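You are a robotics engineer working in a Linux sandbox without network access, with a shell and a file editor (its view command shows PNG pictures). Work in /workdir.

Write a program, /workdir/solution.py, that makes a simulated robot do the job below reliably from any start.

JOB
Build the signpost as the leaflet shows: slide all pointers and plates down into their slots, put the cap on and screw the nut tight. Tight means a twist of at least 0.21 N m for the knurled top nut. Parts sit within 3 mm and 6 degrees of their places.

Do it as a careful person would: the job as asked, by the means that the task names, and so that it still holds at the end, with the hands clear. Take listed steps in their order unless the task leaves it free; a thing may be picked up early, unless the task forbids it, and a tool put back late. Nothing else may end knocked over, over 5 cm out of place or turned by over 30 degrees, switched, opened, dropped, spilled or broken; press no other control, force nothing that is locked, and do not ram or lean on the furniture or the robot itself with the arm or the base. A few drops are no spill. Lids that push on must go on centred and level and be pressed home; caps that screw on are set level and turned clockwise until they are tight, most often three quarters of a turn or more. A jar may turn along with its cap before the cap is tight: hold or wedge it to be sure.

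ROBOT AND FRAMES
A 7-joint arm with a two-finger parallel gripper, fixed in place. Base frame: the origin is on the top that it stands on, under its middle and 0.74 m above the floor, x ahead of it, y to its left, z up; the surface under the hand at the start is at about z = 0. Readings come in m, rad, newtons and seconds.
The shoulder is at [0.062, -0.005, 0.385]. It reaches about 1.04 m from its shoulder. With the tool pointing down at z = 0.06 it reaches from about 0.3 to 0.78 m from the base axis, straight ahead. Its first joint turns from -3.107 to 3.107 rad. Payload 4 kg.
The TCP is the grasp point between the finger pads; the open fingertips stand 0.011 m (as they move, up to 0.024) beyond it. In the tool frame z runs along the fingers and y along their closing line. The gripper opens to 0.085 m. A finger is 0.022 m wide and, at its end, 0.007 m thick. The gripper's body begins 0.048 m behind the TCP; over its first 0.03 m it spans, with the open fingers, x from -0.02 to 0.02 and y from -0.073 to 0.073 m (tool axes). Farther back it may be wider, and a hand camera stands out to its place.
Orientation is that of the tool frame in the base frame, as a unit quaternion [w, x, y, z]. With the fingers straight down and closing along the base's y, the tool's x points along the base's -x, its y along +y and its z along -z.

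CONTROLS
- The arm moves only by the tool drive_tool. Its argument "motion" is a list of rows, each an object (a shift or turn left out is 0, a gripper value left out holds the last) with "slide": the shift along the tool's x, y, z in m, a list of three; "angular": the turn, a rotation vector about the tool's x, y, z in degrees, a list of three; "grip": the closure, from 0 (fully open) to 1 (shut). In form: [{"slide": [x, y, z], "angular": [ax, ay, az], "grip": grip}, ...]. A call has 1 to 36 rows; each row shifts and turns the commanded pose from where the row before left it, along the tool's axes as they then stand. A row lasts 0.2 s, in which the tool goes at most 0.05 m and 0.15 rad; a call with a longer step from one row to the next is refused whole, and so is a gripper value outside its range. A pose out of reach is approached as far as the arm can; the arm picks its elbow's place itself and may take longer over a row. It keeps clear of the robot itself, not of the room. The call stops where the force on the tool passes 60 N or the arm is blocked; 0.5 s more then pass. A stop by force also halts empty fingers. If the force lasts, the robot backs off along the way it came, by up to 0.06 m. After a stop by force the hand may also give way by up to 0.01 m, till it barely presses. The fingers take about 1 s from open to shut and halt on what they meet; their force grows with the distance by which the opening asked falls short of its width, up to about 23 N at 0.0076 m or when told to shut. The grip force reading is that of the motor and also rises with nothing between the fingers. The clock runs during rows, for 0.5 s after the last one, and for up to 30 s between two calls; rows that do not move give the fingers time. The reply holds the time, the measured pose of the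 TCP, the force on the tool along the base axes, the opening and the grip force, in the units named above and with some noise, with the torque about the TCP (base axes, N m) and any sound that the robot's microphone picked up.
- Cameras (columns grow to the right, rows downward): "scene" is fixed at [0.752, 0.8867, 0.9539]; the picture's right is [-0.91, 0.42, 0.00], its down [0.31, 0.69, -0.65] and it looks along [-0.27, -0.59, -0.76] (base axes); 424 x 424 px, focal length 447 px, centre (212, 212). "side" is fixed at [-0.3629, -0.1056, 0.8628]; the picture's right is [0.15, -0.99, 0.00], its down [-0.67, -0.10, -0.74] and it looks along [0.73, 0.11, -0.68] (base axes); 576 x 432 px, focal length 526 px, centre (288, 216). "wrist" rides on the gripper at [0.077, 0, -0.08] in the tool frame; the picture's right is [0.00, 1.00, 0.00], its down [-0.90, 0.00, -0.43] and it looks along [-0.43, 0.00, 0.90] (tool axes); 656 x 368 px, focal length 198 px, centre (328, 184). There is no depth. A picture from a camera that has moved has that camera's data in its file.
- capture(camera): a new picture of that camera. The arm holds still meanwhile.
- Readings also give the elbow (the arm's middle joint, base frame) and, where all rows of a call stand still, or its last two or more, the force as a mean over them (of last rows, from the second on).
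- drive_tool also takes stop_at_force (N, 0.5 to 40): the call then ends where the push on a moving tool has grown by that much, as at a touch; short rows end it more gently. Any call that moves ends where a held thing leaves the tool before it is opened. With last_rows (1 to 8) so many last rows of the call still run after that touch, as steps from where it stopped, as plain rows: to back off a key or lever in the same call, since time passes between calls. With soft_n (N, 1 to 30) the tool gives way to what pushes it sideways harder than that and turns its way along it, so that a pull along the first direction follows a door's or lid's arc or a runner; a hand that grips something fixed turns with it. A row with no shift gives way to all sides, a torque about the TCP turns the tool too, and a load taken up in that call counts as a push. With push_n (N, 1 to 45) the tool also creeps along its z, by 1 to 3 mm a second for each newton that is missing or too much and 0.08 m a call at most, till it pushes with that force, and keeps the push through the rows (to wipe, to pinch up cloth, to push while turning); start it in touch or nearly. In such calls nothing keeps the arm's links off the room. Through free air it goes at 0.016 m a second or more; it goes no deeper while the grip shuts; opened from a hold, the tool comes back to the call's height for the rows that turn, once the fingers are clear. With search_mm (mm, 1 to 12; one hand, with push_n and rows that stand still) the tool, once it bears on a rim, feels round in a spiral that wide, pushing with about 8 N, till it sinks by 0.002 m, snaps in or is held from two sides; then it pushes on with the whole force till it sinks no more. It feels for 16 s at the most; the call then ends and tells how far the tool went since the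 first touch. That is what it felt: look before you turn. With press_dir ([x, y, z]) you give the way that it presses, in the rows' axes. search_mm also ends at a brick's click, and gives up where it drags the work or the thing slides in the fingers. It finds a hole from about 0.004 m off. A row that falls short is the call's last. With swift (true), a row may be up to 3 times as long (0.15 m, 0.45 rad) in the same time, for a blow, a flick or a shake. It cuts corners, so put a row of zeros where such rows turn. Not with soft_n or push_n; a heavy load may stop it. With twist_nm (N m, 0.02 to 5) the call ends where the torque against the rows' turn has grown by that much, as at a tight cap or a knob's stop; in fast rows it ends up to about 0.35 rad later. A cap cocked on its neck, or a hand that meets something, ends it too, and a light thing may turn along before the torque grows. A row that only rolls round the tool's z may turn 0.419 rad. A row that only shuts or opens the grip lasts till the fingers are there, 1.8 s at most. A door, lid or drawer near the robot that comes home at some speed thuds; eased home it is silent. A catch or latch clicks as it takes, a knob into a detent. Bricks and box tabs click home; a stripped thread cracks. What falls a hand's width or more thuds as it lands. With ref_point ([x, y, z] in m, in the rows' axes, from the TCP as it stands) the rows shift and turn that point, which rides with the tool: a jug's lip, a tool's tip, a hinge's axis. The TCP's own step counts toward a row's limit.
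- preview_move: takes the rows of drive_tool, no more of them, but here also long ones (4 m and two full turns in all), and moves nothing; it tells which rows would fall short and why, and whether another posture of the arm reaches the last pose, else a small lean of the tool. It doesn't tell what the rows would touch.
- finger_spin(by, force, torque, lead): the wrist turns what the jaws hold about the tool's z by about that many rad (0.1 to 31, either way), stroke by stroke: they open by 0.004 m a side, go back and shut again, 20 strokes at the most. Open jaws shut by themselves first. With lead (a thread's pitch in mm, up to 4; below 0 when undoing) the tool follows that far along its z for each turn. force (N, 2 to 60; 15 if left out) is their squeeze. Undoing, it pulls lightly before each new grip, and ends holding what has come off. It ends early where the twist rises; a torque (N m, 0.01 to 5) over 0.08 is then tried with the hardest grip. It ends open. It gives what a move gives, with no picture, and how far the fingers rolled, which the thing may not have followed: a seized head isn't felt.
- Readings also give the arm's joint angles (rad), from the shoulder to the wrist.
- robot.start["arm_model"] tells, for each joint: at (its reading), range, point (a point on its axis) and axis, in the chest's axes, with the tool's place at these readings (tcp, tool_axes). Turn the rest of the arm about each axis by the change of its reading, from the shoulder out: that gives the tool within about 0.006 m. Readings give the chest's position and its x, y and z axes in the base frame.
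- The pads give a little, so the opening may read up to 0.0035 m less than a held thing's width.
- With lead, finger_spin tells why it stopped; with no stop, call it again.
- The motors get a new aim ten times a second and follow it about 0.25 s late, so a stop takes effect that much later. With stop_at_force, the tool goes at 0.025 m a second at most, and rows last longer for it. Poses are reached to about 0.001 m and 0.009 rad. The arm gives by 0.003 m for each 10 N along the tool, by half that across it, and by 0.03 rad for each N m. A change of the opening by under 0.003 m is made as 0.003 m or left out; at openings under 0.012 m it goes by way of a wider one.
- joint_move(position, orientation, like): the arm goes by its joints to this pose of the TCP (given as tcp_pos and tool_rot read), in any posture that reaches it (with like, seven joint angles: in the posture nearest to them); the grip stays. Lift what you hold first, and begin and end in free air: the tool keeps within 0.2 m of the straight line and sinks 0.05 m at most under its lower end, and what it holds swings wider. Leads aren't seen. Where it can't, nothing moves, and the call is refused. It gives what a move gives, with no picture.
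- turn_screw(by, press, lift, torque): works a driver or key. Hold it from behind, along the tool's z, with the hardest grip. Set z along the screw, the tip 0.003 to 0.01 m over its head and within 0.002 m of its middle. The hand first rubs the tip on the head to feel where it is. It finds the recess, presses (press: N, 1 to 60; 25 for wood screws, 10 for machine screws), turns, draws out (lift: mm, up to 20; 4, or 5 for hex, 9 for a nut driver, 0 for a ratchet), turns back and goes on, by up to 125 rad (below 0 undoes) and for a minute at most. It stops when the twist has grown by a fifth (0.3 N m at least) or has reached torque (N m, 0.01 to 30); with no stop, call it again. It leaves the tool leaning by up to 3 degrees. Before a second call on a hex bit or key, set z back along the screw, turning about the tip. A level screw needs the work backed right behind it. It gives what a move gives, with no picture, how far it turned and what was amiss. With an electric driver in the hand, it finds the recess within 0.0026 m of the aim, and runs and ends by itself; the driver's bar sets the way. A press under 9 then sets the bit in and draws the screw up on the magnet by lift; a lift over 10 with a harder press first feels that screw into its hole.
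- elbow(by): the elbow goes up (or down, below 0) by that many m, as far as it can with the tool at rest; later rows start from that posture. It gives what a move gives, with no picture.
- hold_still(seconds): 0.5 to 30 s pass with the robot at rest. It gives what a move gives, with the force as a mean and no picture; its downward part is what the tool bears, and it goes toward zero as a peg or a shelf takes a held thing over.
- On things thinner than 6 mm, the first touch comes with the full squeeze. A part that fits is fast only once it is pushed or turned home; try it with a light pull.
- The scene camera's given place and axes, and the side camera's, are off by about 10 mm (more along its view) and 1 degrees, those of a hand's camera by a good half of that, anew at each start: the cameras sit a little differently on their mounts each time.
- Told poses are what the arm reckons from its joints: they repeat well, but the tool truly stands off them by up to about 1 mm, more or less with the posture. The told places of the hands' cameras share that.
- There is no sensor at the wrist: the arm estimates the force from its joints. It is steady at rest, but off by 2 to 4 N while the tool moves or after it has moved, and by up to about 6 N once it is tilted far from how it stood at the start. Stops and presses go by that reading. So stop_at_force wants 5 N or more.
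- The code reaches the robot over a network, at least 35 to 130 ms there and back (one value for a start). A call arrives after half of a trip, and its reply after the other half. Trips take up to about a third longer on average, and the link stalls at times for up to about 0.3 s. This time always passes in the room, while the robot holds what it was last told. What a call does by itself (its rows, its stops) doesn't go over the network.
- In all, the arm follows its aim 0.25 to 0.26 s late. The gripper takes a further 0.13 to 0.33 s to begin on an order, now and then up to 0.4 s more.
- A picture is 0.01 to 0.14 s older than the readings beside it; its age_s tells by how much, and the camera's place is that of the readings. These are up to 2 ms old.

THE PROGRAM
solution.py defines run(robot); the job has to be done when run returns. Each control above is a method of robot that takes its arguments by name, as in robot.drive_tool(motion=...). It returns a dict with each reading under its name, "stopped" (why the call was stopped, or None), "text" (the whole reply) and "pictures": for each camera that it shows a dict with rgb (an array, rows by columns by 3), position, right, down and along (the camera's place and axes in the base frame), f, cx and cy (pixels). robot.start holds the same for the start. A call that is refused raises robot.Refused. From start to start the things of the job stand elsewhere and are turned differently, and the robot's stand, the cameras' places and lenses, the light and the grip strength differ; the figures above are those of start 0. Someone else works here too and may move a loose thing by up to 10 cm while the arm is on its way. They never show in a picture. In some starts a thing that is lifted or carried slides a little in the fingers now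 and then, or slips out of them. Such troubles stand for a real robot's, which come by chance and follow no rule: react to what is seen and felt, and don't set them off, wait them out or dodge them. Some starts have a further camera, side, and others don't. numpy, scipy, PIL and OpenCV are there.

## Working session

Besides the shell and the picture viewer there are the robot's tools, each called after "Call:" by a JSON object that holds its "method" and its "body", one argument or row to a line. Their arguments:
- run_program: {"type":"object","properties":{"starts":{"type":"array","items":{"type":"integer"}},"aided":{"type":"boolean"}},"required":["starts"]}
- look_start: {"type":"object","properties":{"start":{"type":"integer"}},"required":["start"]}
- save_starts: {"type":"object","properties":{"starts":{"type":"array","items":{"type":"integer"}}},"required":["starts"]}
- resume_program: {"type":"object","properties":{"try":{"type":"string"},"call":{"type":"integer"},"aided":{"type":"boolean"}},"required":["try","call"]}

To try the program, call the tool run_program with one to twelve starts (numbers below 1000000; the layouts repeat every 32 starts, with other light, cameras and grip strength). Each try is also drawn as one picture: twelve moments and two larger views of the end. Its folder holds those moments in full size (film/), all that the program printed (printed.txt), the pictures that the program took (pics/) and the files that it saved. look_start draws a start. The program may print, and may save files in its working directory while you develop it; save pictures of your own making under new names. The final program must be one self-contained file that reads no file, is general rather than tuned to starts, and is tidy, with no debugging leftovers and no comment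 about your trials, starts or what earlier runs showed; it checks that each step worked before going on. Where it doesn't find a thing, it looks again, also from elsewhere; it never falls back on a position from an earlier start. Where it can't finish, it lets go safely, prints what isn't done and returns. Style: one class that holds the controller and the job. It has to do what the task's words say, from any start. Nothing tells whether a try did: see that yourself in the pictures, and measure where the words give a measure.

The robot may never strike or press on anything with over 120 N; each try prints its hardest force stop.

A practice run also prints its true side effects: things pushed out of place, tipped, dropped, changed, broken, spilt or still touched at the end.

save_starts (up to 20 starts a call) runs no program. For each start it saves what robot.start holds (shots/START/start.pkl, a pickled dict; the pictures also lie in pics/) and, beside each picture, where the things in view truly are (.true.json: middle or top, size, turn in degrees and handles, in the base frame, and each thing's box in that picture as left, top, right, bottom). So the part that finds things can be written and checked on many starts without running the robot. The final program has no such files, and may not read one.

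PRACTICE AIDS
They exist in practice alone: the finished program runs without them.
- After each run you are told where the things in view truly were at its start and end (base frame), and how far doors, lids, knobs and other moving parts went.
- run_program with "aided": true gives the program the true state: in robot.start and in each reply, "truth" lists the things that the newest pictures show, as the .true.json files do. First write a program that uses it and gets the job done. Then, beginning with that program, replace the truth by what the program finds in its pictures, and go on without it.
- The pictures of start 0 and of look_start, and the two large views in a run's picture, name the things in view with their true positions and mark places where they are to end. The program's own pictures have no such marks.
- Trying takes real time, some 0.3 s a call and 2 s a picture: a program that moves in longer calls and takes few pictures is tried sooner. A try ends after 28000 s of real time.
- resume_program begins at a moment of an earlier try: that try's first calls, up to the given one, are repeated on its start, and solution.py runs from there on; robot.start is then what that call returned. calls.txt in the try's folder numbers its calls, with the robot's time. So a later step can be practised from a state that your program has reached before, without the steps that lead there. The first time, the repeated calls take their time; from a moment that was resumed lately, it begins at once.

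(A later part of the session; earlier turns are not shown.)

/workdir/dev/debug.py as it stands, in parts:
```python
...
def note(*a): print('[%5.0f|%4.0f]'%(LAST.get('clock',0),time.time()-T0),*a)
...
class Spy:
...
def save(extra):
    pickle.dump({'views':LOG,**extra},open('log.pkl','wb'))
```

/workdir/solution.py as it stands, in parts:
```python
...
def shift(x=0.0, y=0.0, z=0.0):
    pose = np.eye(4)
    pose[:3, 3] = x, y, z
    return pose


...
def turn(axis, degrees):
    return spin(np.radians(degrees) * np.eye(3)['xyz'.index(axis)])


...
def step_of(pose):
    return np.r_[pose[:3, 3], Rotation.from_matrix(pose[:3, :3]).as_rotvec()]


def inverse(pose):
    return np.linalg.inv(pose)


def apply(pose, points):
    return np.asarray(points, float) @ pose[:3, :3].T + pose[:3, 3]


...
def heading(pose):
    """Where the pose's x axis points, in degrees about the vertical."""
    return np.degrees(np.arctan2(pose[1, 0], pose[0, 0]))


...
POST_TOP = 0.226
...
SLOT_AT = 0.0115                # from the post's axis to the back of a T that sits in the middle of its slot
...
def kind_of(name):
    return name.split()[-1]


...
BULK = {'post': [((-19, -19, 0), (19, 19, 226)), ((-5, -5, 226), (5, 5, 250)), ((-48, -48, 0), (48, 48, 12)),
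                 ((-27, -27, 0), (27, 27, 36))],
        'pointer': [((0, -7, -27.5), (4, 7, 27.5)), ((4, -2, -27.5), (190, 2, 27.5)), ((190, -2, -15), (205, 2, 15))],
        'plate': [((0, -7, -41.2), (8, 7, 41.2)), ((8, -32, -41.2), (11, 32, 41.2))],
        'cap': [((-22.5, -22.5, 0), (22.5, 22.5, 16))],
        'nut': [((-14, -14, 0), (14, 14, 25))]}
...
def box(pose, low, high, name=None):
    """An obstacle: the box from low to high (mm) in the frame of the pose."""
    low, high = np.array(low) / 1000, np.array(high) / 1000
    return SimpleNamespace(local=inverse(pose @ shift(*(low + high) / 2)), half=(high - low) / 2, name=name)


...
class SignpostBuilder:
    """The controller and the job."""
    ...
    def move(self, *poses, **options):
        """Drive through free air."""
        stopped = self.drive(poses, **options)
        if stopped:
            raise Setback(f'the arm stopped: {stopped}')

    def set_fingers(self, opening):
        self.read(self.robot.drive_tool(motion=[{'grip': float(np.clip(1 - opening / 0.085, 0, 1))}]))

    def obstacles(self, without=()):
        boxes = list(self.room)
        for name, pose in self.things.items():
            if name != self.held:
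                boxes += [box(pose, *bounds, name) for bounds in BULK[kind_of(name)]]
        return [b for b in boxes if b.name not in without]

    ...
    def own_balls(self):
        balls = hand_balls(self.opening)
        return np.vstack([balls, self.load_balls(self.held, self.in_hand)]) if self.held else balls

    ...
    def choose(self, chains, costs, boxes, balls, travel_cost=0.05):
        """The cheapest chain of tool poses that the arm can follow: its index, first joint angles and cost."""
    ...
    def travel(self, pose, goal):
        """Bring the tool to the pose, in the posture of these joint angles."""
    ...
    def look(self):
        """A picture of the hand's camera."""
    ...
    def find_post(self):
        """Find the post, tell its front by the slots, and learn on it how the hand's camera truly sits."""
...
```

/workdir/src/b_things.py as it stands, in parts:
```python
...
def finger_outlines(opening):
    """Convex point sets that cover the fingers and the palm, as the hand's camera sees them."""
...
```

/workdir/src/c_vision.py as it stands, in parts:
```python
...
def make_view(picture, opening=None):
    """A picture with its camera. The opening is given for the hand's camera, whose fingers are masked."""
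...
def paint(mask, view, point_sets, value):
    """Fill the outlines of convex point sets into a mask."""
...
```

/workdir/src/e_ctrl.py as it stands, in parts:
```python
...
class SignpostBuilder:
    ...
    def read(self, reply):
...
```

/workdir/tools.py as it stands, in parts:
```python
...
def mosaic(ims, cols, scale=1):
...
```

```bash
cd /workdir; cat src/d_arm.py src/e_ctrl.py
```

```text
# ---------------------------------------------------------------- the arm

def arm_model(start):
    """The joints' axes at the start's readings, in the base frame, and what the closed-form solver needs."""
    told = start['arm_model']
    chest = frame(start['chest axes'], start['chest position'])
    axes = unit(np.array(told['axis']) @ chest[:3, :3].T)
    arm = SimpleNamespace(at=np.array(told['at']), limits=np.array(told['range']), points=apply(chest, told['point']),
                          axes=axes, cross=np.array([np.cross(np.eye(3), a) for a in axes]),
                          tool=chest @ frame(told['tool_axes'], told['tcp']))
    tool, joints, _ = forward(arm, np.zeros(7))
    arm.shoulder = np.r_[joints[0, 0, :2], joints[0, 1, 2]]
    arm.upper, arm.fore, arm.hand = np.diff(np.r_[joints[0, [1, 3, 5], 2], tool[0, 2, 3]])
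    arm.upright = tool[0, :3, :3]
    return arm


def forward(arm, angles):
    """For rows of joint angles: the tool's poses, and the joints' points and axes."""
    change = np.atleast_2d(angles) - arm.at
    moved = np.tile(np.eye(4), (len(change), 1, 1))
    points, axes = np.empty((2, len(change), 7, 3))
    for j, (point, cross) in enumerate(zip(arm.points, arm.cross)):
        points[:, j] = moved[:, :3, :3] @ point + moved[:, :3, 3]
        axes[:, j] = moved[:, :3, :3] @ arm.axes[j]
        angle = change[:, j, None, None]
        moved[:, :3, :3] = moved[:, :3, :3] @ (np.eye(3) + np.sin(angle) * cross + (1 - np.cos(angle)) * cross @ cross)
        moved[:, :3, 3] = points[:, j] - moved[:, :3, :3] @ point
    return moved @ arm.tool, points, axes


def settle(arm, poses, angles, steps=8):
    """The joint angles near the given ones that reach the poses, and by how far they miss."""
    angles = np.atleast_2d(angles).copy()
    for _ in range(steps):
        tool, points, axes = forward(arm, angles)
        twist = Rotation.from_matrix(poses[..., :3, :3] @ tool[:, :3, :3].transpose(0, 2, 1)).as_rotvec()
        error = np.c_[poses[..., :3, 3] - tool[:, :3, 3], 0.3 * twist]
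        rates = np.concatenate([np.cross(axes, tool[:, None, :3, 3] - points), 0.3 * axes], 2)
        pull = np.linalg.solve(rates.transpose(0, 2, 1) @ rates + 1e-4 * np.eye(6), error[..., None])
        angles += np.clip((rates @ pull)[..., 0], -0.3, 0.3)
    return angles, np.linalg.norm(error, axis=1)


def postures(arm, poses, swivel, flip):
    """Closed-form joint angles with the elbow swung out of the vertical by swivel, leaving out the small
    offsets of the links. flip (1 or -1) picks the wrist's side. Rows out of reach have a straight elbow."""
    reach = poses[:, :3, 3] - arm.hand * poses[:, :3, 2] - arm.shoulder
    length = np.linalg.norm(reach, axis=1)
    way = unit(reach)
    above = unit(UP - way * way[:, 2:])
    lift = np.arccos(np.clip((arm.upper ** 2 + length ** 2 - arm.fore ** 2) / (2 * arm.upper * length), -1, 1))
    aside = np.cos(swivel)[:, None] * above + np.sin(swivel)[:, None] * np.cross(way, above)
    upper = np.cos(lift)[:, None] * way + np.sin(lift)[:, None] * aside
    ahead = np.where((upper[:, :2] * way[:, :2]).sum(1) < 0, -1, 1)
    first, second = np.arctan2(ahead * upper[:, 1], ahead * upper[:, 0]), ahead * np.arccos(upper[:, 2].clip(-1, 1))
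    fore = Rotation.from_euler('ZY', np.c_[first, second]).inv().apply(unit(reach - arm.upper * upper))
    third, fourth = -np.arctan2(fore[:, 1], fore[:, 0]), np.arccos(fore[:, 2].clip(-1, 1))
    elbow = Rotation.from_euler('ZY', np.c_[first, second]) * Rotation.from_euler('ZY', np.c_[-third, fourth])
    wrist = elbow.inv().as_matrix() @ poses[:, :3, :3] @ arm.upright.T
    return np.c_[first, second, third, fourth, -np.arctan2(flip * wrist[:, 1, 2], flip * wrist[:, 0, 2]),
                 flip * np.arccos(wrist[:, 2, 2].clip(-1, 1)), -np.arctan2(flip * wrist[:, 2, 1], -flip * wrist[:, 2, 0])]


def strain(arm, angles):
    """How awkward postures are: 0 well inside the joints' ranges, infinite outside them."""
    room = np.minimum(angles - arm.limits[:, 0] - [0, 0, 0, 0.17, 0, 0, 0], arm.limits[:, 1] - angles)
    return np.where(room.min(-1) > 0.03, (np.maximum(0, 1 - room / 0.4) ** 2).sum(-1), np.inf)


def box(pose, low, high, name=None):
    """An obstacle: the box from low to high (mm) in the frame of the pose."""
    low, high = np.array(low) / 1000, np.array(high) / 1000
    return SimpleNamespace(local=inverse(pose @ shift(*(low + high) / 2)), half=(high - low) / 2, name=name)


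def gaps(balls, boxes):
    """For rows of balls: the least gap of each ball to any of the boxes."""
    least = np.full(balls.shape[:-1], np.inf)
    flat = balls[..., :3].reshape(-1, 3)
    for obstacle in boxes:
        out = np.abs(apply(obstacle.local, flat)) - obstacle.half
        gap = np.sqrt((np.maximum(out, 0) ** 2).sum(1)) + np.minimum(out.max(1), 0)
        least = np.minimum(least, gap.reshape(least.shape))
    return least - balls[..., 3]


def carried(poses, balls):
    """Balls of the tool frame, placed at each of the poses."""
    centres = balls[:, :3] @ poses[:, :3, :3].transpose(0, 2, 1) + poses[:, None, :3, 3]
    return np.concatenate([centres, np.broadcast_to(balls[:, 3:], (*centres.shape[:2], 1))], 2)


def arm_balls(points):
    """The arm as balls, from its joints' points; the first six are the upper arm and the elbow."""
    links = [(1, 3, s, 0.058) for s in (0.2, 0.36, 0.52, 0.68, 0.84)] + [(3, 5, 0, 0.072)]
    links += [(3, 5, s, 0.052) for s in (0.2, 0.4, 0.6, 0.8)] + [(5, 6, 0, 0.057)]
    links += [(5, 6, s, 0.045) for s in (0.25, 0.5, 0.75)]
    a, b, share, radius = np.array(links).T
    centres = points[:, a.astype(int)] * (1 - share[:, None]) + points[:, b.astype(int)] * share[:, None]
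    return np.concatenate([centres, np.broadcast_to(radius[:, None], (*centres.shape[:2], 1))], 2)


ROBOT_STAND = [box(np.eye(4), (-105, -145, 0), (120, 225, 103)), box(np.eye(4), (-85, 145, 0), (-15, 215, 1500))]
ROBOT_COLUMN = box(np.eye(4), (5, -55, 0), (115, 55, 440))
TABLE = box(np.eye(4), (-3000, -3000, -1000), (3000, 3000, 0), 'table')


class Setback(Exception):
    """A step did not work; the job looks again and takes another go at it."""


class SignpostBuilder:
    """The controller and the job."""

    def __init__(self, robot):
        self.robot = robot
        self.arm = arm_model(robot.start)
        self.chance = np.random.default_rng(0)
        self.read(robot.start)
        self.aim = self.tool                    # the commanded pose
        self.mount = None                       # the hand camera's told place in the tool frame
        self.lens = np.eye(4)                   # from that told place to its true one
        self.post = None
        self.room = [TABLE]
        self.things = {}                        # where the loose things were last seen
        self.placed = []
        self.held = None                        # name of the thing in the hand, and its pose in the tool frame
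        self.in_hand = None
        self.pace = 1.0

    # ------------------------------------------------------------ moving

    def read(self, reply):
        w, x, y, z = reply['tool_rot']
        self.tool = frame(Rotation.from_quat([x, y, z, w]).as_matrix().T, reply['tcp_pos'])
        self.angles = np.array(reply['joint angles'])
        self.opening = reply['width']
        self.force = np.array(reply['force'])
        self.reply = reply
        return reply

    def drive(self, poses, step=0.03, rest=0, **options):
        """Go straight from pose to pose. Tells why the arm stopped short, or None."""
        rows, at = [], self.aim
        for goal in poses:
            change = step_of(inverse(at) @ goal)
            count = int(np.ceil(max(np.linalg.norm(change[:3]) / step,
                                    np.linalg.norm(change[3:]) / min(0.14, 5 * step), 1)))
            rows += [at @ nudge(change * (k + 1) / count) for k in range(count)]
            at = goal
        rows += [at] * rest
        for first in range(0, len(rows), 36):
            part = rows[first:first + 36]
            steps = [step_of(inverse(a) @ b) for a, b in zip([self.aim] + part, part)]
            motion = [{'slide': s[:3].tolist(), 'angular': np.degrees(s[3:]).tolist()} for s in steps]
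            stopped = self.read(self.robot.drive_tool(motion=motion, **options))['stopped']
            astray = step_of(inverse(part[-1]) @ self.tool)
            if stopped or options.keys() - {'stop_at_force'} or np.abs(astray / [1, 1, 1, 8, 8, 8]).max() > 0.005:
                self.aim = self.tool
                return stopped or 'fell short'
            self.aim = part[-1]
        return None

    def move(self, *poses, **options):
        """Drive through free air."""
        stopped = self.drive(poses, **options)
        if stopped:
            raise Setback(f'the arm stopped: {stopped}')

    def set_fingers(self, opening):
        self.read(self.robot.drive_tool(motion=[{'grip': float(np.clip(1 - opening / 0.085, 0, 1))}]))

    def obstacles(self, without=()):
        boxes = list(self.room)
        for name, pose in self.things.items():
            if name != self.held:
                boxes += [box(pose, *bounds, name) for bounds in BULK[kind_of(name)]]
        return [b for b in boxes if b.name not in without]

    def load_balls(self, name, in_hand):
        """A held thing as balls in the tool frame."""
        balls = BALLS[kind_of(name)]
        return np.c_[apply(in_hand, balls[:, :3]), balls[:, 3]]

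    def arm_gap(self, angles, boxes, balls):
        """The least gap of the arm's links to the boxes, and of the hand's balls to the arm itself."""
        tool, points, _ = forward(self.arm, angles)
        links, hand = arm_balls(points), carried(tool, balls[::3])
        own = np.linalg.norm(hand[:, :, None, :3] - links[:, None, :9, :3], axis=3)
        own = (own - hand[:, :, None, 3] - links[:, None, :9, 3]).min((1, 2))
        return np.min([gaps(links, boxes + ROBOT_STAND).min(1), gaps(links[:, 6:], [ROBOT_COLUMN]).min(1), own], 0)

    def hand_gap(self, poses, boxes, balls):
        near = carried(poses, balls)
        centre = near[..., :3].reshape(-1, 3)
        middle, size = (centre.max(0) + centre.min(0)) / 2, np.linalg.norm(np.ptp(centre, axis=0)) / 2
        bound = np.r_[middle, size + 0.1][None]
        close = [b for b in boxes + ROBOT_STAND + [ROBOT_COLUMN] if gaps(bound, [b])[0] < 0]
        return np.minimum(gaps(near, close).min(1), 0.05)

    def own_balls(self):
        balls = hand_balls(self.opening)
        return np.vstack([balls, self.load_balls(self.held, self.in_hand)]) if self.held else balls

    def posture_costs(self, chains):
        """For chains of tool poses that are driven in one posture: all postures' joint angles, and their costs."""
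        count, length = chains.shape[:2]
        angles, costs = [], []
        for swivel in (0, 0.35, -0.35, 0.7, -0.7):
            for flip in (1, -1):
                chain = postures(self.arm, chains.reshape(-1, 4, 4), np.full(count * length, swivel), flip)
                chain = chain.reshape(count, length, 7)
                jump = np.abs(np.diff(chain, axis=1, prepend=chain[:, :1])).max((1, 2))
                angles.append(chain)
                costs.append(np.where(jump < 1.2, strain(self.arm, chain).max(1), np.inf) + abs(swivel) + (flip < 0))
        return np.stack(angles, 1), np.stack(costs, 1)

    def choose(self, chains, costs, boxes, balls, travel_cost=0.05):
        """The cheapest chain of tool poses that the arm can follow: its index, first joint angles and cost."""
        if not len(chains):
            return None
        angles, extra = self.posture_costs(chains)
        total = extra + np.asarray(costs)[:, None] + travel_cost * np.abs(angles[:, :, 0] - self.angles).max(2)
        order = [np.unravel_index(k, total.shape) for k in np.argsort(total, axis=None)[:400]]
        for index, posture in order:
            if not np.isfinite(total[index, posture]):
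                break
            exact, miss = settle(self.arm, chains[index], angles[index, posture])
            if (miss.max() < 5e-4 and np.isfinite(strain(self.arm, exact)).all()
                    and self.arm_gap(exact, boxes, balls).min() > 0.008):
                return index, exact[0], total[index, posture]
        return None

    def route(self, goal):
        """Joint angles to pass, from where the arm is to the goal, that keep it and its load clear of everything."""
        boxes, balls = self.obstacles(), self.own_balls()
        ends = np.array([self.angles, goal])

        def gap_at(angles):
            tool = forward(self.arm, angles)[0]
            return tool[:, :3, 3], np.minimum(self.hand_gap(tool, boxes, balls), self.arm_gap(angles, boxes, balls))
        end_places, end_gaps = gap_at(ends)

        def free(a, b):
            count = int(np.abs((b - a) * [3, 3, 2, 2, 1.2, 1.2, 0.6]).sum() / 0.08) + 2
            places, gap = gap_at(np.linspace(a, b, count))
            needed = end_gaps - 0.003 + 0.15 * np.linalg.norm(places[:, None] - end_places, axis=2)
            return (gap >= np.minimum(needed.min(1), 0.03)).all()

        def raised(angles, height):
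            pose = forward(self.arm, angles)[0][0]
            pose[:3, 3] += height * (UP - 0.6 * max(np.linalg.norm(pose[:2, 3]) - 0.5, 0) * unit(pose[:3, 3] * [1, 1, 0]))
            return np.clip(settle(self.arm, pose, angles, 5)[0][0], *(self.arm.limits + [0.05, -0.05]).T)

        if free(*ends):
            return [goal]
        first, last = ([end] + [r for r in (raised(end, h) for h in (0.06, 0.12, 0.2, 0.3)) if free(end, r)]
                       for end in ends)
        for _, i, j in sorted((i + j, i, j) for i in range(len(first)) for j in range(len(last)))[1:]:
            if free(first[i], last[j]):
                return [first[i]][:i] + [last[j]][:j] + [goal]
        for attempt in range(150):
            via = (first[-1] + last[-1]) / 2 + self.chance.normal(size=7) * (0.15 + attempt * 0.006)
            if np.isfinite(strain(self.arm, via)) and free(first[-1], via) and free(via, last[-1]):
                return [first[-1], via, last[-1], goal]
        raise Setback('no clear way for the arm')

    def travel(self, pose, goal):
        """Bring the tool to the pose, in the posture of these joint angles."""
        stops = [self.angles]
        for corner in self.route(goal):
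            count = int(np.abs((corner - stops[-1]) * [1, 1, 1, 1, 0.7, 0.7, 0.4]).max() / 0.9) + 1
            stops += list(np.linspace(stops[-1], corner, count + 1)[1:])
        for k, angles in enumerate(stops[1:], 2):
            target = pose if k == len(stops) else forward(self.arm, angles)[0][0]
            x, y, z, w = Rotation.from_matrix(target[:3, :3]).as_quat().tolist()
            try:
                reply = self.robot.joint_move(position=target[:3, 3].tolist(), orientation=[w, x, y, z],
                                              like=angles.tolist())
            except self.robot.Refused as refusal:
                raise Setback(f'the arm would not go: {refusal}') from refusal
            self.read(reply)
            self.aim = self.tool if reply['stopped'] else target
            if reply['stopped']:
                raise Setback(f'the arm stopped: {reply["stopped"]}')

    def go_to_best(self, poses, costs, margin=0.025, travel_cost=0.3):
        """Travel to the cheapest of these free poses that can be reached."""
        boxes, balls = self.obstacles(), self.own_balls()
        costs = np.where(self.hand_gap(poses, boxes, balls) > margin, costs, np.inf)
        for attempt in range(4):
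            choice = self.choose(poses[:, None], costs, boxes, balls, travel_cost)
            if choice is None:
                break
            try:
                self.travel(poses[choice[0]], choice[1])
                return choice[0]
            except Setback:
                if attempt == 3 or self.reply['stopped']:
                    raise
                costs[choice[0]] = np.inf
        raise Setback('no pose in reach')

    # ------------------------------------------------------------ looking

    def look(self):
        """A picture of the hand's camera."""
        view = make_view(self.robot.capture(camera='wrist')['pictures']['wrist'], self.opening)
        if self.mount is None:
            self.mount = inverse(self.tool) @ view.told
        view.tool = view.told @ inverse(self.mount)
        view.pose = view.told @ self.lens
        paint(view.clear, view, [apply(view.tool, part) for part in finger_outlines(self.opening)], 0)
        view.clear = cv2.erode(view.clear, np.ones((5, 5)) if self.post is not None else np.ones((25, 25)))
        return view

    def look_at(self, target, distance, bearing=None, slant=15):
        """A picture of the target, from about that distance, slant from the vertical and bearing (degrees)."""
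        poses, costs = [], []
        for side in range(0, 360, 30):
            for lean in (slant, slant + 15, slant + 30, slant + 45):
                for stretch in (1, 1.3, 1.7):
                    for roll in (0, 60, -60, 120, -120, 180):
                        eye = turn('z', side + (bearing or 0)) @ turn('y', lean) @ shift(z=distance * stretch)
                        camera = shift(*target) @ eye @ turn('x', 180) @ turn('z', roll + 90) @ turn('x', -17)
                        poses.append(camera @ inverse(self.mount))
                        off = 0 if bearing is None else min(side, 360 - side) / 30
                        costs.append(off + (lean - slant) / 20 + 3 * (stretch - 1)
                                     + angle_between(poses[-1][:3, 2], -UP) / 60)
        self.go_to_best(np.array(poses), costs)
        return self.look()

    def find_post(self):
        """Find the post, tell its front by the slots, and learn on it how the hand's camera truly sits."""
        views = [make_view(self.robot.capture(camera='scene')['pictures']['scene']), self.look()]
        roll = -np.sign(self.angles[6] + 1e-3) * np.radians(100)
        for _ in range(3):
            sites = post_sites(views)
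            for place, votes in sites:
                if votes > 0.4 or (len(views) == 4 and votes > 0.05):
                    if self.inspect_post(place):
                        return
            angles = np.r_[self.angles[:6], np.clip(self.angles[6] + roll, -2.8, 2.8)]
            self.travel(forward(self.arm, angles)[0][0], angles)
            views.append(self.look())
        raise Setback('the post was not found')

    def over_post(self, place, height, degrees):
        """Take the upright hand over a place, with its camera on the side of one of these bearings."""
        poses = np.array([shift(*place[:2], height) @ turn('z', d) @ shift(x) @ turn('x', 180)
                          for x in (-0.02, 0.01) for d in degrees])
        return self.go_to_best(poses, np.repeat([0, 0.5], len(degrees)))

    def inspect_post(self, place):
        self.room = [TABLE, box(shift(*place), (-70, -70, 0), (70, 70, 255), 'post')]
        self.over_post(place, 0.34, range(0, 360, 20))
        views = [self.look()]
        post, match = post_in(views[0], shift(*place), 0.045, range(0, 360, 5))
        if match < 0.3:
            return False
        bearing = heading(self.aim)
        for offset in sorted((90, 180, 270), reverse=bool(self.angles[6] > 0)):
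            try:
                self.over_post(post[:2, 3], 0.305, bearing + offset + np.array([0, 10, -10]))
                views.append(self.look())
            except Setback:
                continue
        self.over_post(post[:2, 3], 0.42, [heading(self.aim), heading(self.aim) + 15, heading(self.aim) - 15])
        views.append(self.look())
        self.lens, post, match = calibrate(views, post)
        if match < 0.35:
            self.lens = np.eye(4)
            return False
        self.post = post
        self.room = [TABLE] + [box(post, *bounds, 'post') for bounds in BULK['post']]
        return True
```

```bash
cd /workdir; cat dev/debug.py dev/e3.py dev/base.py tools.py; nproc; free -g; cat shots/0/pics/000_scene.true.json | head -c 3000; ls shots/0 shots/0/pics runs/006_start0 runs/006_start0/pics
```

```text
# ======== dev only
import pickle, time
LOG=[]
T0=time.time()
def note(*a): print('[%5.0f|%4.0f]'%(LAST.get('clock',0),time.time()-T0),*a)
LAST={}
class Spy:
    def __init__(s,r): s.r=r; s.start=r.start; s.Refused=r.Refused; s.n=0; s.truth={t['name']:t for t in r.start.get('truth',[])}
    def __getattr__(s,name):
        def call(**k):
            try: rep=getattr(s.r,name)(**k)
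            except s.r.Refused as e:
                note('REFUSED',name,e); raise
            s.n+=1
            if 'clock' in rep: LAST.update(rep)
            for t in rep.get('truth',[]): s.truth[t['name']]=t
            if name=='capture':
                p=dict(list(rep['pictures'].values())[0]); p['cam']=k['camera']; p['n']=s.n; p['truth']=rep.get('truth'); p['reply']={a:b for a,b in LAST.items() if a not in('pictures','truth','text')}
                p['rgb']=None; LOG.append(p)
            if rep.get('stopped'): note('call',s.n,name,'STOPPED',rep['stopped'])
            return rep
        return call
def save(extra):
    pickle.dump({'views':LOG,**extra},open('log.pkl','wb'))
def run(robot):
    spy=Spy(robot); b=SignpostBuilder(spy)
    try:
        b.find_post()
        note('post',b.post[:2,3].round(4),round(heading(b.post),2),'lens',np.round(step_of(b.lens)*[1e3,1e3,1e3,57.3,57.3,57.3],2))
        b.room.append(box(b.post,(-2000,400,0),(2000,900,2000)))
        b.room.append(box(b.post,(50,170,0),(600,400,270)))
        b.room.append(box(b.post,(-1000,-500,0),(1000,400,100)))
        for tgt,d in (((-0.35,-0.05),.42),((-0.05,-0.15),.42),((0.35,-0.1),.42),((0.3,0.1),.42),((-0.15,0.1),.42)):
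            try: b.look_at(apply(b.post,[*tgt,0]),d)
            except Setback as e: note('skip',tgt,e)
        for name in ('brown pointer','yellow pointer','knurled top nut','post cap','snowflake plate'):
            if name in spy.truth:
                try: b.look_at(np.array(spy.truth[name]['centre']),.24,slant=25)
                except Setback as e: note('skip',name,e)
    finally:
        save({'post':b.post,'lens':b.lens,'mount':b.mount,'truth':spy.truth}); note('end')
import numpy as np, pickle, time
from scipy.spatial.transform import Rotation as Rot
def quat(R):
    x,y,z,w=Rot.from_matrix(R).as_quat(); return [float(w),float(x),float(y),float(z)]
def mat(q): return Rot.from_quat([q[1],q[2],q[3],q[0]]).as_matrix()
def Rz(a): return Rot.from_rotvec([0,0,a]).as_matrix()
def Ry(a): return Rot.from_rotvec([0,a,0]).as_matrix()
def Rx(a): return Rot.from_rotvec([a,0,0]).as_matrix()
def down(yaw):
    "tool pointing down, tool x (camera side) along yaw"
    x=np.array([np.cos(yaw),np.sin(yaw),0]); z=np.array([0,0,-1.]); return np.c_[x,np.cross(z,x),z]
class Base:
    def __init__(s,robot):
        s.r=robot; s.last=robot.start; s.log=[]
    @property
    def p(s): return np.array(s.last['tcp_pos'])
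    @property
    def R(s): return mat(s.last['tool_rot'])
    def take(s,rep,tag=''):
        s.last=rep
        print(tag,'t=%.1f'%rep['clock'],np.round(rep['tcp_pos'],4),'F',rep['force'],'T',rep['ft_torque'],'w',rep['width'],rep['gripper_force'],rep['stopped'],list(rep.get('pictures',{})))
        return rep
    def rows(s,p,R,step=0.04,ang=0.13,p0=None,R0=None):
        p0=s.p if p0 is None else p0; R0=s.R if R0 is None else R0
        rv=Rot.from_matrix(R0.T@R).as_rotvec()
        n=int(max(1,np.ceil(np.linalg.norm(p-p0)/step),np.ceil(np.linalg.norm(rv)/ang)))
        out=[];Rc=R0
        for i in range(n):
            out.append({'slide':(Rc.T@(p-p0)/n).tolist(),'angular':np.degrees(rv/n).tolist()})
            Rc=Rc@Rot.from_rotvec(rv/n).as_matrix()
        return out
    def go(s,p,R=None,step=0.04,**k):
        p=np.array(p,float); R=s.R if R is None else R
        rows=s.rows(p,R,step)
        while rows:
            rep=s.take(s.r.drive_tool(motion=rows[:36],**k),'go'); rows=rows[36:]
            if rep['stopped']: break
        print('    err mm',np.round((s.p-p)*1000,2),'deg',np.round(Rot.from_matrix(s.R@R.T).as_rotvec(degrees=True),2),'q',rep['joint angles'] if 'joint angles' in rep else '')
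        return rep
    def jm(s,p,R,like=None):
        k={} if like is None else {'like':list(map(float,like))}
        rep=s.take(s.r.joint_move(position=list(map(float,p)),orientation=quat(R),**k),'jm')
        print('    err mm',np.round((s.p-p)*1000,2),'deg',np.round(Rot.from_matrix(s.R@R.T).as_rotvec(degrees=True),2),'q',rep.get('joint angles'))
        return rep
    def grip(s,g): return s.take(s.r.drive_tool(motion=[{'grip':g}]),'grip')
    def shot(s,name,cam='wrist'):
        rep=s.r.capture(camera=cam)
        s.log.append((name,rep)); pickle.dump(s.log,open('log.pkl','wb'))
        return rep
import cv2, numpy as np, json, pickle, glob
def mosaic(ims, cols, scale=1):
    ims=[cv2.resize(i,None,fx=scale,fy=scale,interpolation=cv2.INTER_CUBIC) for i in ims]
    h=max(i.shape[0] for i in ims); w=max(i.shape[1] for i in ims)
    rows=(len(ims)+cols-1)//cols
    out=np.zeros((rows*h,cols*w,3),np.uint8)
    for k,i in enumerate(ims):
        out[(k//cols)*h:(k//cols)*h+i.shape[0],(k%cols)*w:(k%cols)*w+i.shape[1]]=i
    return out
2
               total        used        free      shared  buff/cache   available
Mem:               3           0           3           0           0           3
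Swap:              0           0           0
{"time_s": 0.0, "things": [{"name": "yellow pointer", "centre": [0.629, 0.472, 0.028], "size": [0.205, 0.014, 0.055], "yaw": 58.0, "tilt": 0, "foot_top_z": [0.0, 0.055], "box": [174, 289, 194, 382]}, {"name": "pink pointer", "centre": [0.64, 0.182, 0.028], "size": [0.205, 0.014, 0.055], "yaw": -153.0, "tilt": 0, "foot_top_z": [0.0, 0.055], "box": [106, 216, 166, 272]}, {"name": "brown pointer", "centre": [0.802, 0.343, 0.04], "size": [0.205, 0.014, 0.055], "yaw": 46.0, "tilt": 0, "foot_top_z": [0.012, 0.067], "box": [67, 270, 117, 354]}, {"name": "blue pointer", "centre": [0.414, -0.085, 0.028], "size": [0.205, 0.014, 0.055], "yaw": 130.0, "tilt": 0, "foot_top_z": [0.0, 0.055], "box": [152, 136, 212, 168]}, {"name": "red pointer", "centre": [0.348, 0.219, 0.028], "size": [0.205, 0.014, 0.055], "yaw": 56.0, "tilt": 0, "foot_top_z": [0.0, 0.055], "box": [240, 183, 253, 247]}, {"name": "green pointer", "centre": [0.19, -0.236, 0.028], "size": [0.205, 0.014, 0.055], "yaw": 133.0, "tilt": 0, "foot_top_z": [0.0, 0.055], "box": [198, 94, 255, 120]}, {"name": "snowflake plate", "centre": [0.497, 0.251, 0.051], "size": [0.011, 0.064, 0.082], "yaw": 135.0, "tilt": 0, "foot_top_z": [0.01, 0.093], "box": [196, 219, 206, 255]}, {"name": "house name plate", "centre": [0.56, 0.315, 0.051], "size": [0.011, 0.064, 0.082], "yaw": 135.0, "tilt": 0, "foot_top_z": [0.01, 0.093], "box": [181, 246, 193, 285]}, {"name": "post cap", "centre": [0.222, 0.2, 0.008], "size": [0.045, 0.045, 0.016], "yaw": -7.0, "tilt": 0, "foot_top_z": [0.0, 0.016], "box": [271, 194, 292, 212]}, {"name": "knurled top nut", "centre": [0.306, -0.249, 0.013], "size": [0.03, 0.03, 0.025], "yaw": -120.0, "tilt": 0, "foot_top_z": [0.0, 0.025], "box": [190, 114, 199, 124]}]}runs/006_start0:
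calls.txt
film
film.png
log.pkl
pics
printed.txt
solution.py

runs/006_start0/pics:
000_scene.json
000_scene.png
000_side.json
000_side.png
000_wrist.json
000_wrist.png
001_scene.json
001_scene.png
002_wrist.json
002_wrist.png
004_wrist.json
004_wrist.png
007_wrist.json
007_wrist.png
010_wrist.json
010_wrist.png
013_wrist.json
013_wrist.png
015_wrist.json
015_wrist.png
018_wrist.json
018_wrist.png
020_wrist.json
020_wrist.png
023_wrist.json
023_wrist.png
025_wrist.json
025_wrist.png
028_wrist.json
028_wrist.png
030_wrist.json
030_wrist.png
032_wrist.json
032_wrist.png
041_wrist.json
041_wrist.png
044_wrist.json
044_wrist.png
047_wrist.json
047_wrist.png

shots/0:
pics
start.pkl

shots/0/pics:
000_scene.json
000_scene.png
000_scene.true.json
000_side.json
000_side.png
000_side.true.json
000_wrist.json
000_wrist.png
000_wrist.true.json
```

View /workdir/start0/pics/000_scene.png

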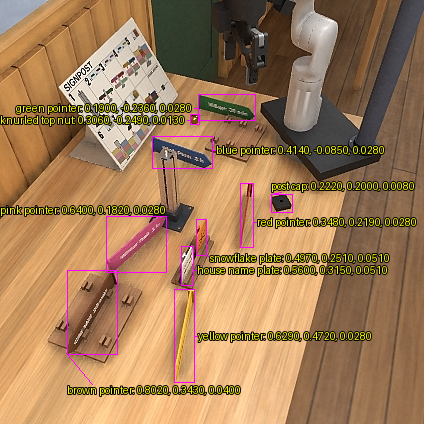

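View /workdir/start0/pics/000_wrist.png

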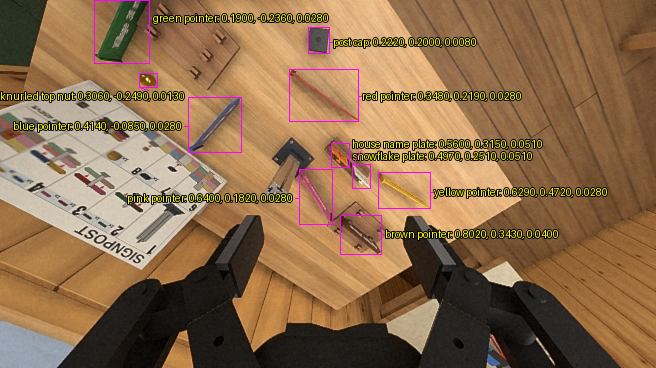

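```bash
cd /workdir; cat > tmp/m1.py <<'E'
import sys; sys.path.insert(0,'.')
from tools import *
d=sys.argv[1]
fs=sorted(glob.glob(d+'/pics/*_wrist.png'))[7:]
ims=[cv2.imread(f) for f in fs]
cv2.imwrite('tmp/m.png',mosaic(ims[:10],2))
E
python tmp/m1.py runs/006_start5; ls runs
```

```text
002_start1
004_start0
005_start0
006_start0
006_start23
006_start5
007_start1
007_start10
007_start11
007_start12
007_start13
007_start2
007_start3
007_start4
007_start6
007_start7
007_start8
007_start9
008_start14
008_start15
008_start16
008_start17
008_start18
008_start19
008_start20
008_start21
008_start22
008_start24
008_start25
008_start26
009_start27
009_start28
009_start29
009_start30
009_start31
```

View /workdir/tmp/m.png

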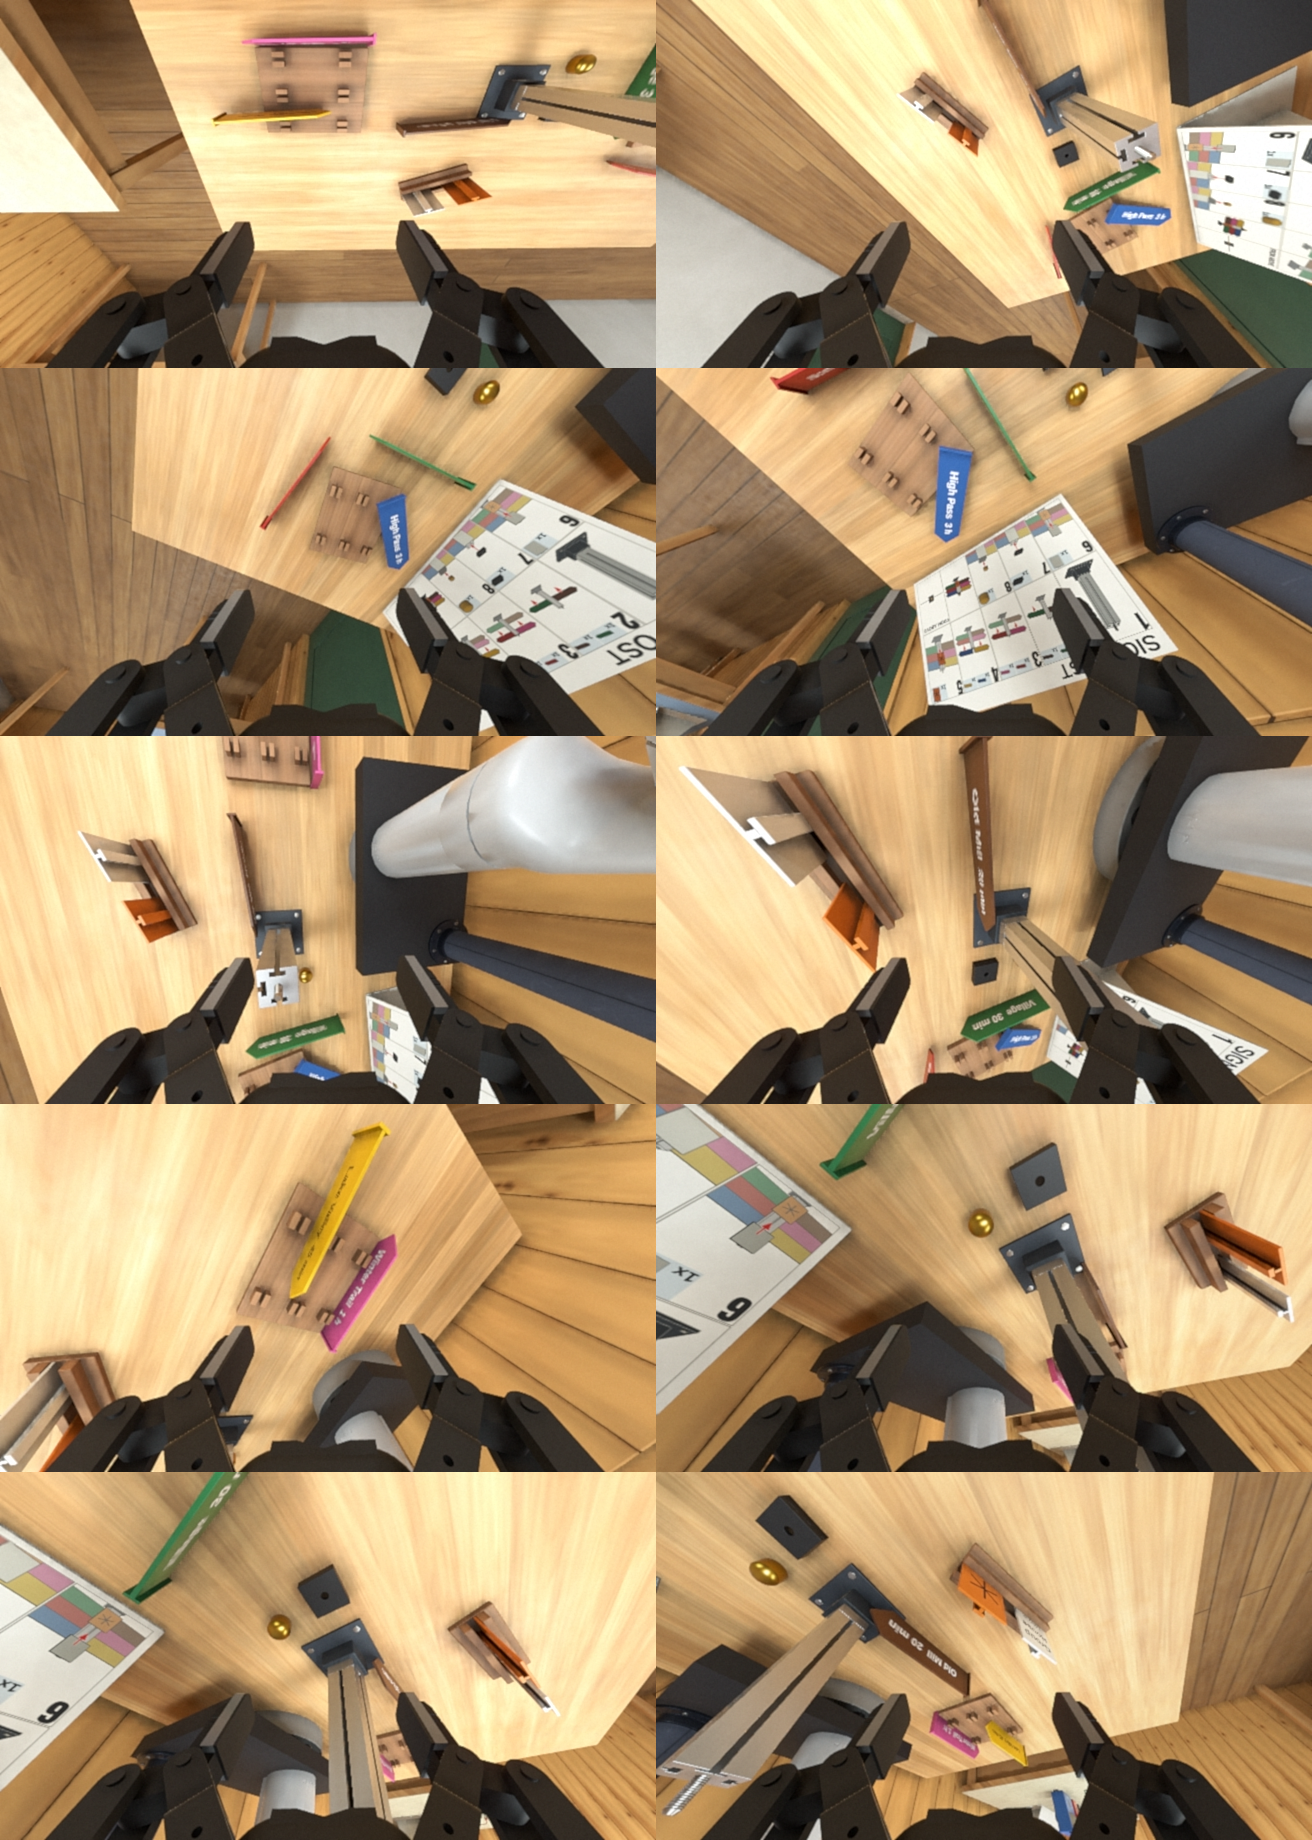

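```bash
cd /workdir; cat > dev/e4.py <<'E'
def truth_pose(t):
    k=kind_of(t['name']); p=shift(*t['centre'])@turn('z',t['yaw'])
    return p@{'pointer':shift(-.1025),'plate':shift(-.0055),'cap':shift(z=-.008),'nut':shift(z=-.0125)}[k]
def show(b,tag):
    r=b.reply
    note(b.robot.n,tag,'tcp(post)',(apply(inverse(b.post),b.tool[:3,3])*1000).round(2),'err',np.round(step_of(inverse(b.post)@b.tool@inverse(b.aim)@b.post)[3:]*57.3,2),np.round(b.post[:3,:3].T@(b.tool[:3,3]-b.aim[:3,3])*1000,2),'F',(b.post[:3,:3].T@b.force).round(1),'T',(b.post[:3,:3].T@np.array(r['ft_torque'])).round(2),'w',r['width'],r['gripper_force'])
def run(robot):
    spy=Spy(robot); b=SignpostBuilder(spy)
    try:
        b.find_post()
        note('post',b.post[:2,3].round(4),round(heading(b.post),2),'lens',np.round(step_of(b.lens)*[1e3,1e3,1e3,57.3,57.3,57.3],2))
        b.room.append(box(b.post,(-2000,400,0),(2000,900,2000)))
        b.room.append(box(b.post,(90,190,0),(600,400,270)))
        spy.capture(camera='scene')
        for n,t in spy.truth.items():
            if kind_of(n) in BULK: b.things[n]=truth_pose(t)
        name='green pointer'
        g=shift(.045,0,.019)@turn('y',180+35)
        at=b.things[name]@g
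        b.set_fingers(.028)
        ch=np.array([[shift(z=.08)@at,at]])
        c=b.choose(ch,[0],b.obstacles(),b.own_balls())
        b.travel(ch[0,0],c[1]); b.look(); show(b,'pre')
        b.move(at,step=.015); show(b,'at'); b.look()
        b.set_fingers(0); show(b,'shut'); b.look()
        b.held=name; b.in_hand=inverse(g)
        b.move(shift(z=.08)@at,step=.015); show(b,'up'); b.look()
        seat=b.post@shift(SLOT_AT,0,POST_TOP+.0275)@g
        ch=np.array([[shift(z=.035)@seat,seat,shift(z=-.16)@seat]])
        c=b.choose(ch,[0],b.obstacles(),b.own_balls())
        b.travel(ch[0,0],c[1]); b.look(); show(b,'hover')
        spy.capture(camera='scene')
        b.move(shift(z=.004)@seat,step=.01); b.look(); show(b,'low')
    finally:
        save({'post':b.post,'lens':b.lens,'mount':b.mount,'truth':spy.truth}); note('end')
E
cat src/*.py dev/debug.py dev/e4.py > solution.py
```

```text
(no output)
```

Call:
{"method": "run_program", "body": {
  "starts": [0],
  "aided": true
}}

```text
start 0: the program crashed; ended at 30 s after 14 calls; force stops 0; side effects: none; picture: runs/010_start0/film.png
truly, at the start (base frame, m): yellow pointer middle [0.629, 0.472, 0.028], turned 58.0 degrees; pink pointer middle [0.64, 0.182, 0.028], turned -153.0 degrees; brown pointer middle [0.802, 0.343, 0.04], turned 46.0 degrees; blue pointer middle [0.414, -0.085, 0.028], turned 130.0 degrees; red pointer middle [0.348, 0.219, 0.028], turned 56.0 degrees; green pointer middle [0.19, -0.236, 0.028], turned 133.0 degrees; snowflake plate middle [0.497, 0.251, 0.051], turned 135.0 degrees; house name plate middle [0.56, 0.315, 0.051], turned 135.0 degrees; post cap middle [0.222, 0.2, 0.008], turned -7.0 degrees; knurled top nut middle [0.306, -0.249, 0.013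], turned -120.0 degrees
truly, at the end (base frame, m): yellow pointer middle [0.629, 0.472, 0.028], turned 58.0 degrees; pink pointer middle [0.64, 0.182, 0.028], turned -153.0 degrees; brown pointer middle [0.802, 0.343, 0.04], turned 46.0 degrees; blue pointer middle [0.414, -0.085, 0.028], turned 130.0 degrees; red pointer middle [0.348, 0.219, 0.028], turned 56.0 degrees; green pointer middle [0.19, -0.236, 0.028], turned 133.0 degrees; snowflake plate middle [0.497, 0.251, 0.051], turned 135.0 degrees; house name plate middle [0.56, 0.315, 0.051], turned 135.0 degrees; post cap middle [0.222, 0.2, 0.008], turned -7.0 degrees; knurled top nut middle [0.306, -0.249, 0.013], turned -120.0 degrees; plate stand middle [0.529, 0.283, 0.013], turned -135.0 degrees
[   27|  31] post [0.5229 0.1126] -134.89 lens [-2.06  2.59 -4.39 -0.74 -0.52 -0.16]
[   30|  33] end
Traceback (most recent call last):
  File "solution.py", line 872, in run
    b.travel(ch[0,0],c[1]); b.look(); show(b,'pre')
                     ~^^^
TypeError: 'NoneType' object is not subscriptable
```

```bash
cd /workdir; cat > dev/lib.py <<'E'
import sys,glob,pickle,json,time,types
sys.path.insert(0,'/workdir')
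exec(''.join(open(f).read() for f in sorted(glob.glob('/workdir/src/*.py'))))
from tools import mosaic
def truth_pose(t):
    k=kind_of(t['name']); p=shift(*t['centre'])@turn('z',t['yaw'])
    return p@{'pointer':shift(-.1025),'plate':shift(-.0055),'cap':shift(z=-.008),'nut':shift(z=-.0125)}.get(k,np.eye(4))
def run_dir(s):
    return sorted(glob.glob(f'/workdir/runs/00[6-9]_start{s}'))[0]
def load(s):
    d=run_dir(s); L=pickle.load(open(d+'/log.pkl','rb')); L['dir']=d
    L['start']=pickle.load(open(f'/workdir/shots/{s}/start.pkl','rb'))
    for p in L['views']: p['rgb']=cv2.imread(f"{d}/pics/{p['n']:03d}_{p['cam']}.png")[...,::-1].copy()
    return L
def wrist_view(L,p):
    v=make_view(p,p['reply'].get('width',.085)); v.tool=v.told@inverse(L['mount']); v.pose=v.told@L['lens']
    paint(v.clear,v,[apply(v.tool,q) for q in finger_outlines(v.opening)],0); v.clear=cv2.erode(v.clear,np.ones((5,5)))
    v.n=p['n']
    return v
class Fake:
    def __init__(s,start): s.start=start
E
cat > tmp/t.py <<'E'
exec(open('dev/lib.py').read())
for s in range(32):
    L=load(s)
    allt={}
    for p in L['views']:
        for t in p['truth'] or []: allt[(t['name'],tuple(np.round(t['centre'],2)))]=t
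    if L['post'] is None: print(s,None); continue
    P=L['post']
    print(s,P[:2,3].round(3),round(heading(P)), 'robot in post',apply(inverse(P),[.06,0,0])[:2].round(2),[(t['name'][:9],apply(inverse(P),t['centre'])[:2].round(2).tolist(),round((t['yaw']-heading(P)+180)%360-180)) for t in allt.values() if 'stand' in t['name'] or 'leaf' in t['name']], len(L['truth']))
E
python tmp/t.py
```

```text
[ WARN:0@0.283] global loadsave.cpp:275 findDecoder imread_('/workdir/runs/006_start0/pics/006_wrist.png'): can't open/read file: check file path/integrity
Traceback (most recent call last):
  File "/workdir/tmp/t.py", line 3, in <module>
    L=load(s)
  File "<string>", line 13, in load
TypeError: 'NoneType' object is not subscriptable
```

```bash
cd /workdir; head -30 runs/006_start0/calls.txt | cut -c1-150; head -20 runs/007_start1/calls.txt | cut -c1-120; ls runs/007_start1/pics | grep png | tr '\n' ' '; python -c "
import pickle
for d in ('006_start0','007_start1'):
  L=pickle.load(open('runs/%s/log.pkl'%d,'rb')); print([(p['n'],p['cam'],p['rgb'] is None) for p in L['views']])"
```

```text
1 0.0 s capture
2 0.1 s capture
3 2.3 s joint_move
4 2.4 s capture
5 14.3 s joint_move
6 14.4 s capture
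7 19.8 s joint_move
8 19.9 s capture
9 25.2 s joint_move
10 25.2 s capture
11 26.9 s joint_move
12 26.9 s capture
13 30.4 s joint_move
14 30.4 s capture
15 33.3 s joint_move
16 33.4 s capture
17 35.9 s joint_move
18 36.0 s capture
19 38.4 s joint_move
20 38.5 s capture
21 41.1 s joint_move
22 41.1 s capture
23 43.4 s joint_move
24 43.4 s capture
25 45.5 s joint_move
26 45.5 s capture
27 48.9 s joint_move
28 51.4 s joint_move
29 53.9 s joint_move
30 56.6 s joint_move
1 0.1 s capture
2 0.3 s capture
3 2.5 s joint_move
4 2.7 s capture
5 14.6 s joint_move
6 14.8 s capture
7 20.3 s joint_move
8 20.4 s capture
9 25.8 s joint_move
10 25.9 s capture
11 27.7 s joint_move
12 27.9 s capture
13 32.0 s joint_move
14 32.1 s capture
15 35.4 s joint_move
16 35.6 s capture
17 38.1 s joint_move
18 40.4 s joint_move
19 40.5 s capture
20 42.6 s joint_move
000_scene.png 000_side.png 000_wrist.png 001_scene.png 002_wrist.png 004_wrist.png 007_wrist.png 010_wrist.png 013_wrist.png 015_wrist.png 018_wrist.png 020_wrist.png 024_wrist.png 026_wrist.png 029_wrist.png 031_wrist.png 034_wrist.png 036_wrist.png 041_wrist.png 046_wrist.png [(1, 'scene', True), (2, 'wrist', True), (4, 'wrist', True), (6, 'wrist', True), (8, 'wrist', True), (10, 'wrist', True), (12, 'wrist', True), (14, 'wrist', True), (16, 'wrist', True), (18, 'wrist', True), (20, 'wrist', True), (22, 'wrist', True), (24, 'wrist', True), (26, 'wrist', True), (32, 'wrist', True), (35, 'wrist', True), (37, 'wrist', True)]
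[(1, 'scene', True), (2, 'wrist', True), (4, 'wrist', True), (6, 'wrist', True), (8, 'wrist', True), (10, 'wrist', True), (12, 'wrist', True), (14, 'wrist', True), (16, 'wrist', True), (19, 'wrist', True), (21, 'wrist', True), (23, 'wrist', True), (25, 'wrist', True), (27, 'wrist', True), (29, 'wrist', True), (33, 'wrist', True), (37, 'wrist', True)]
```

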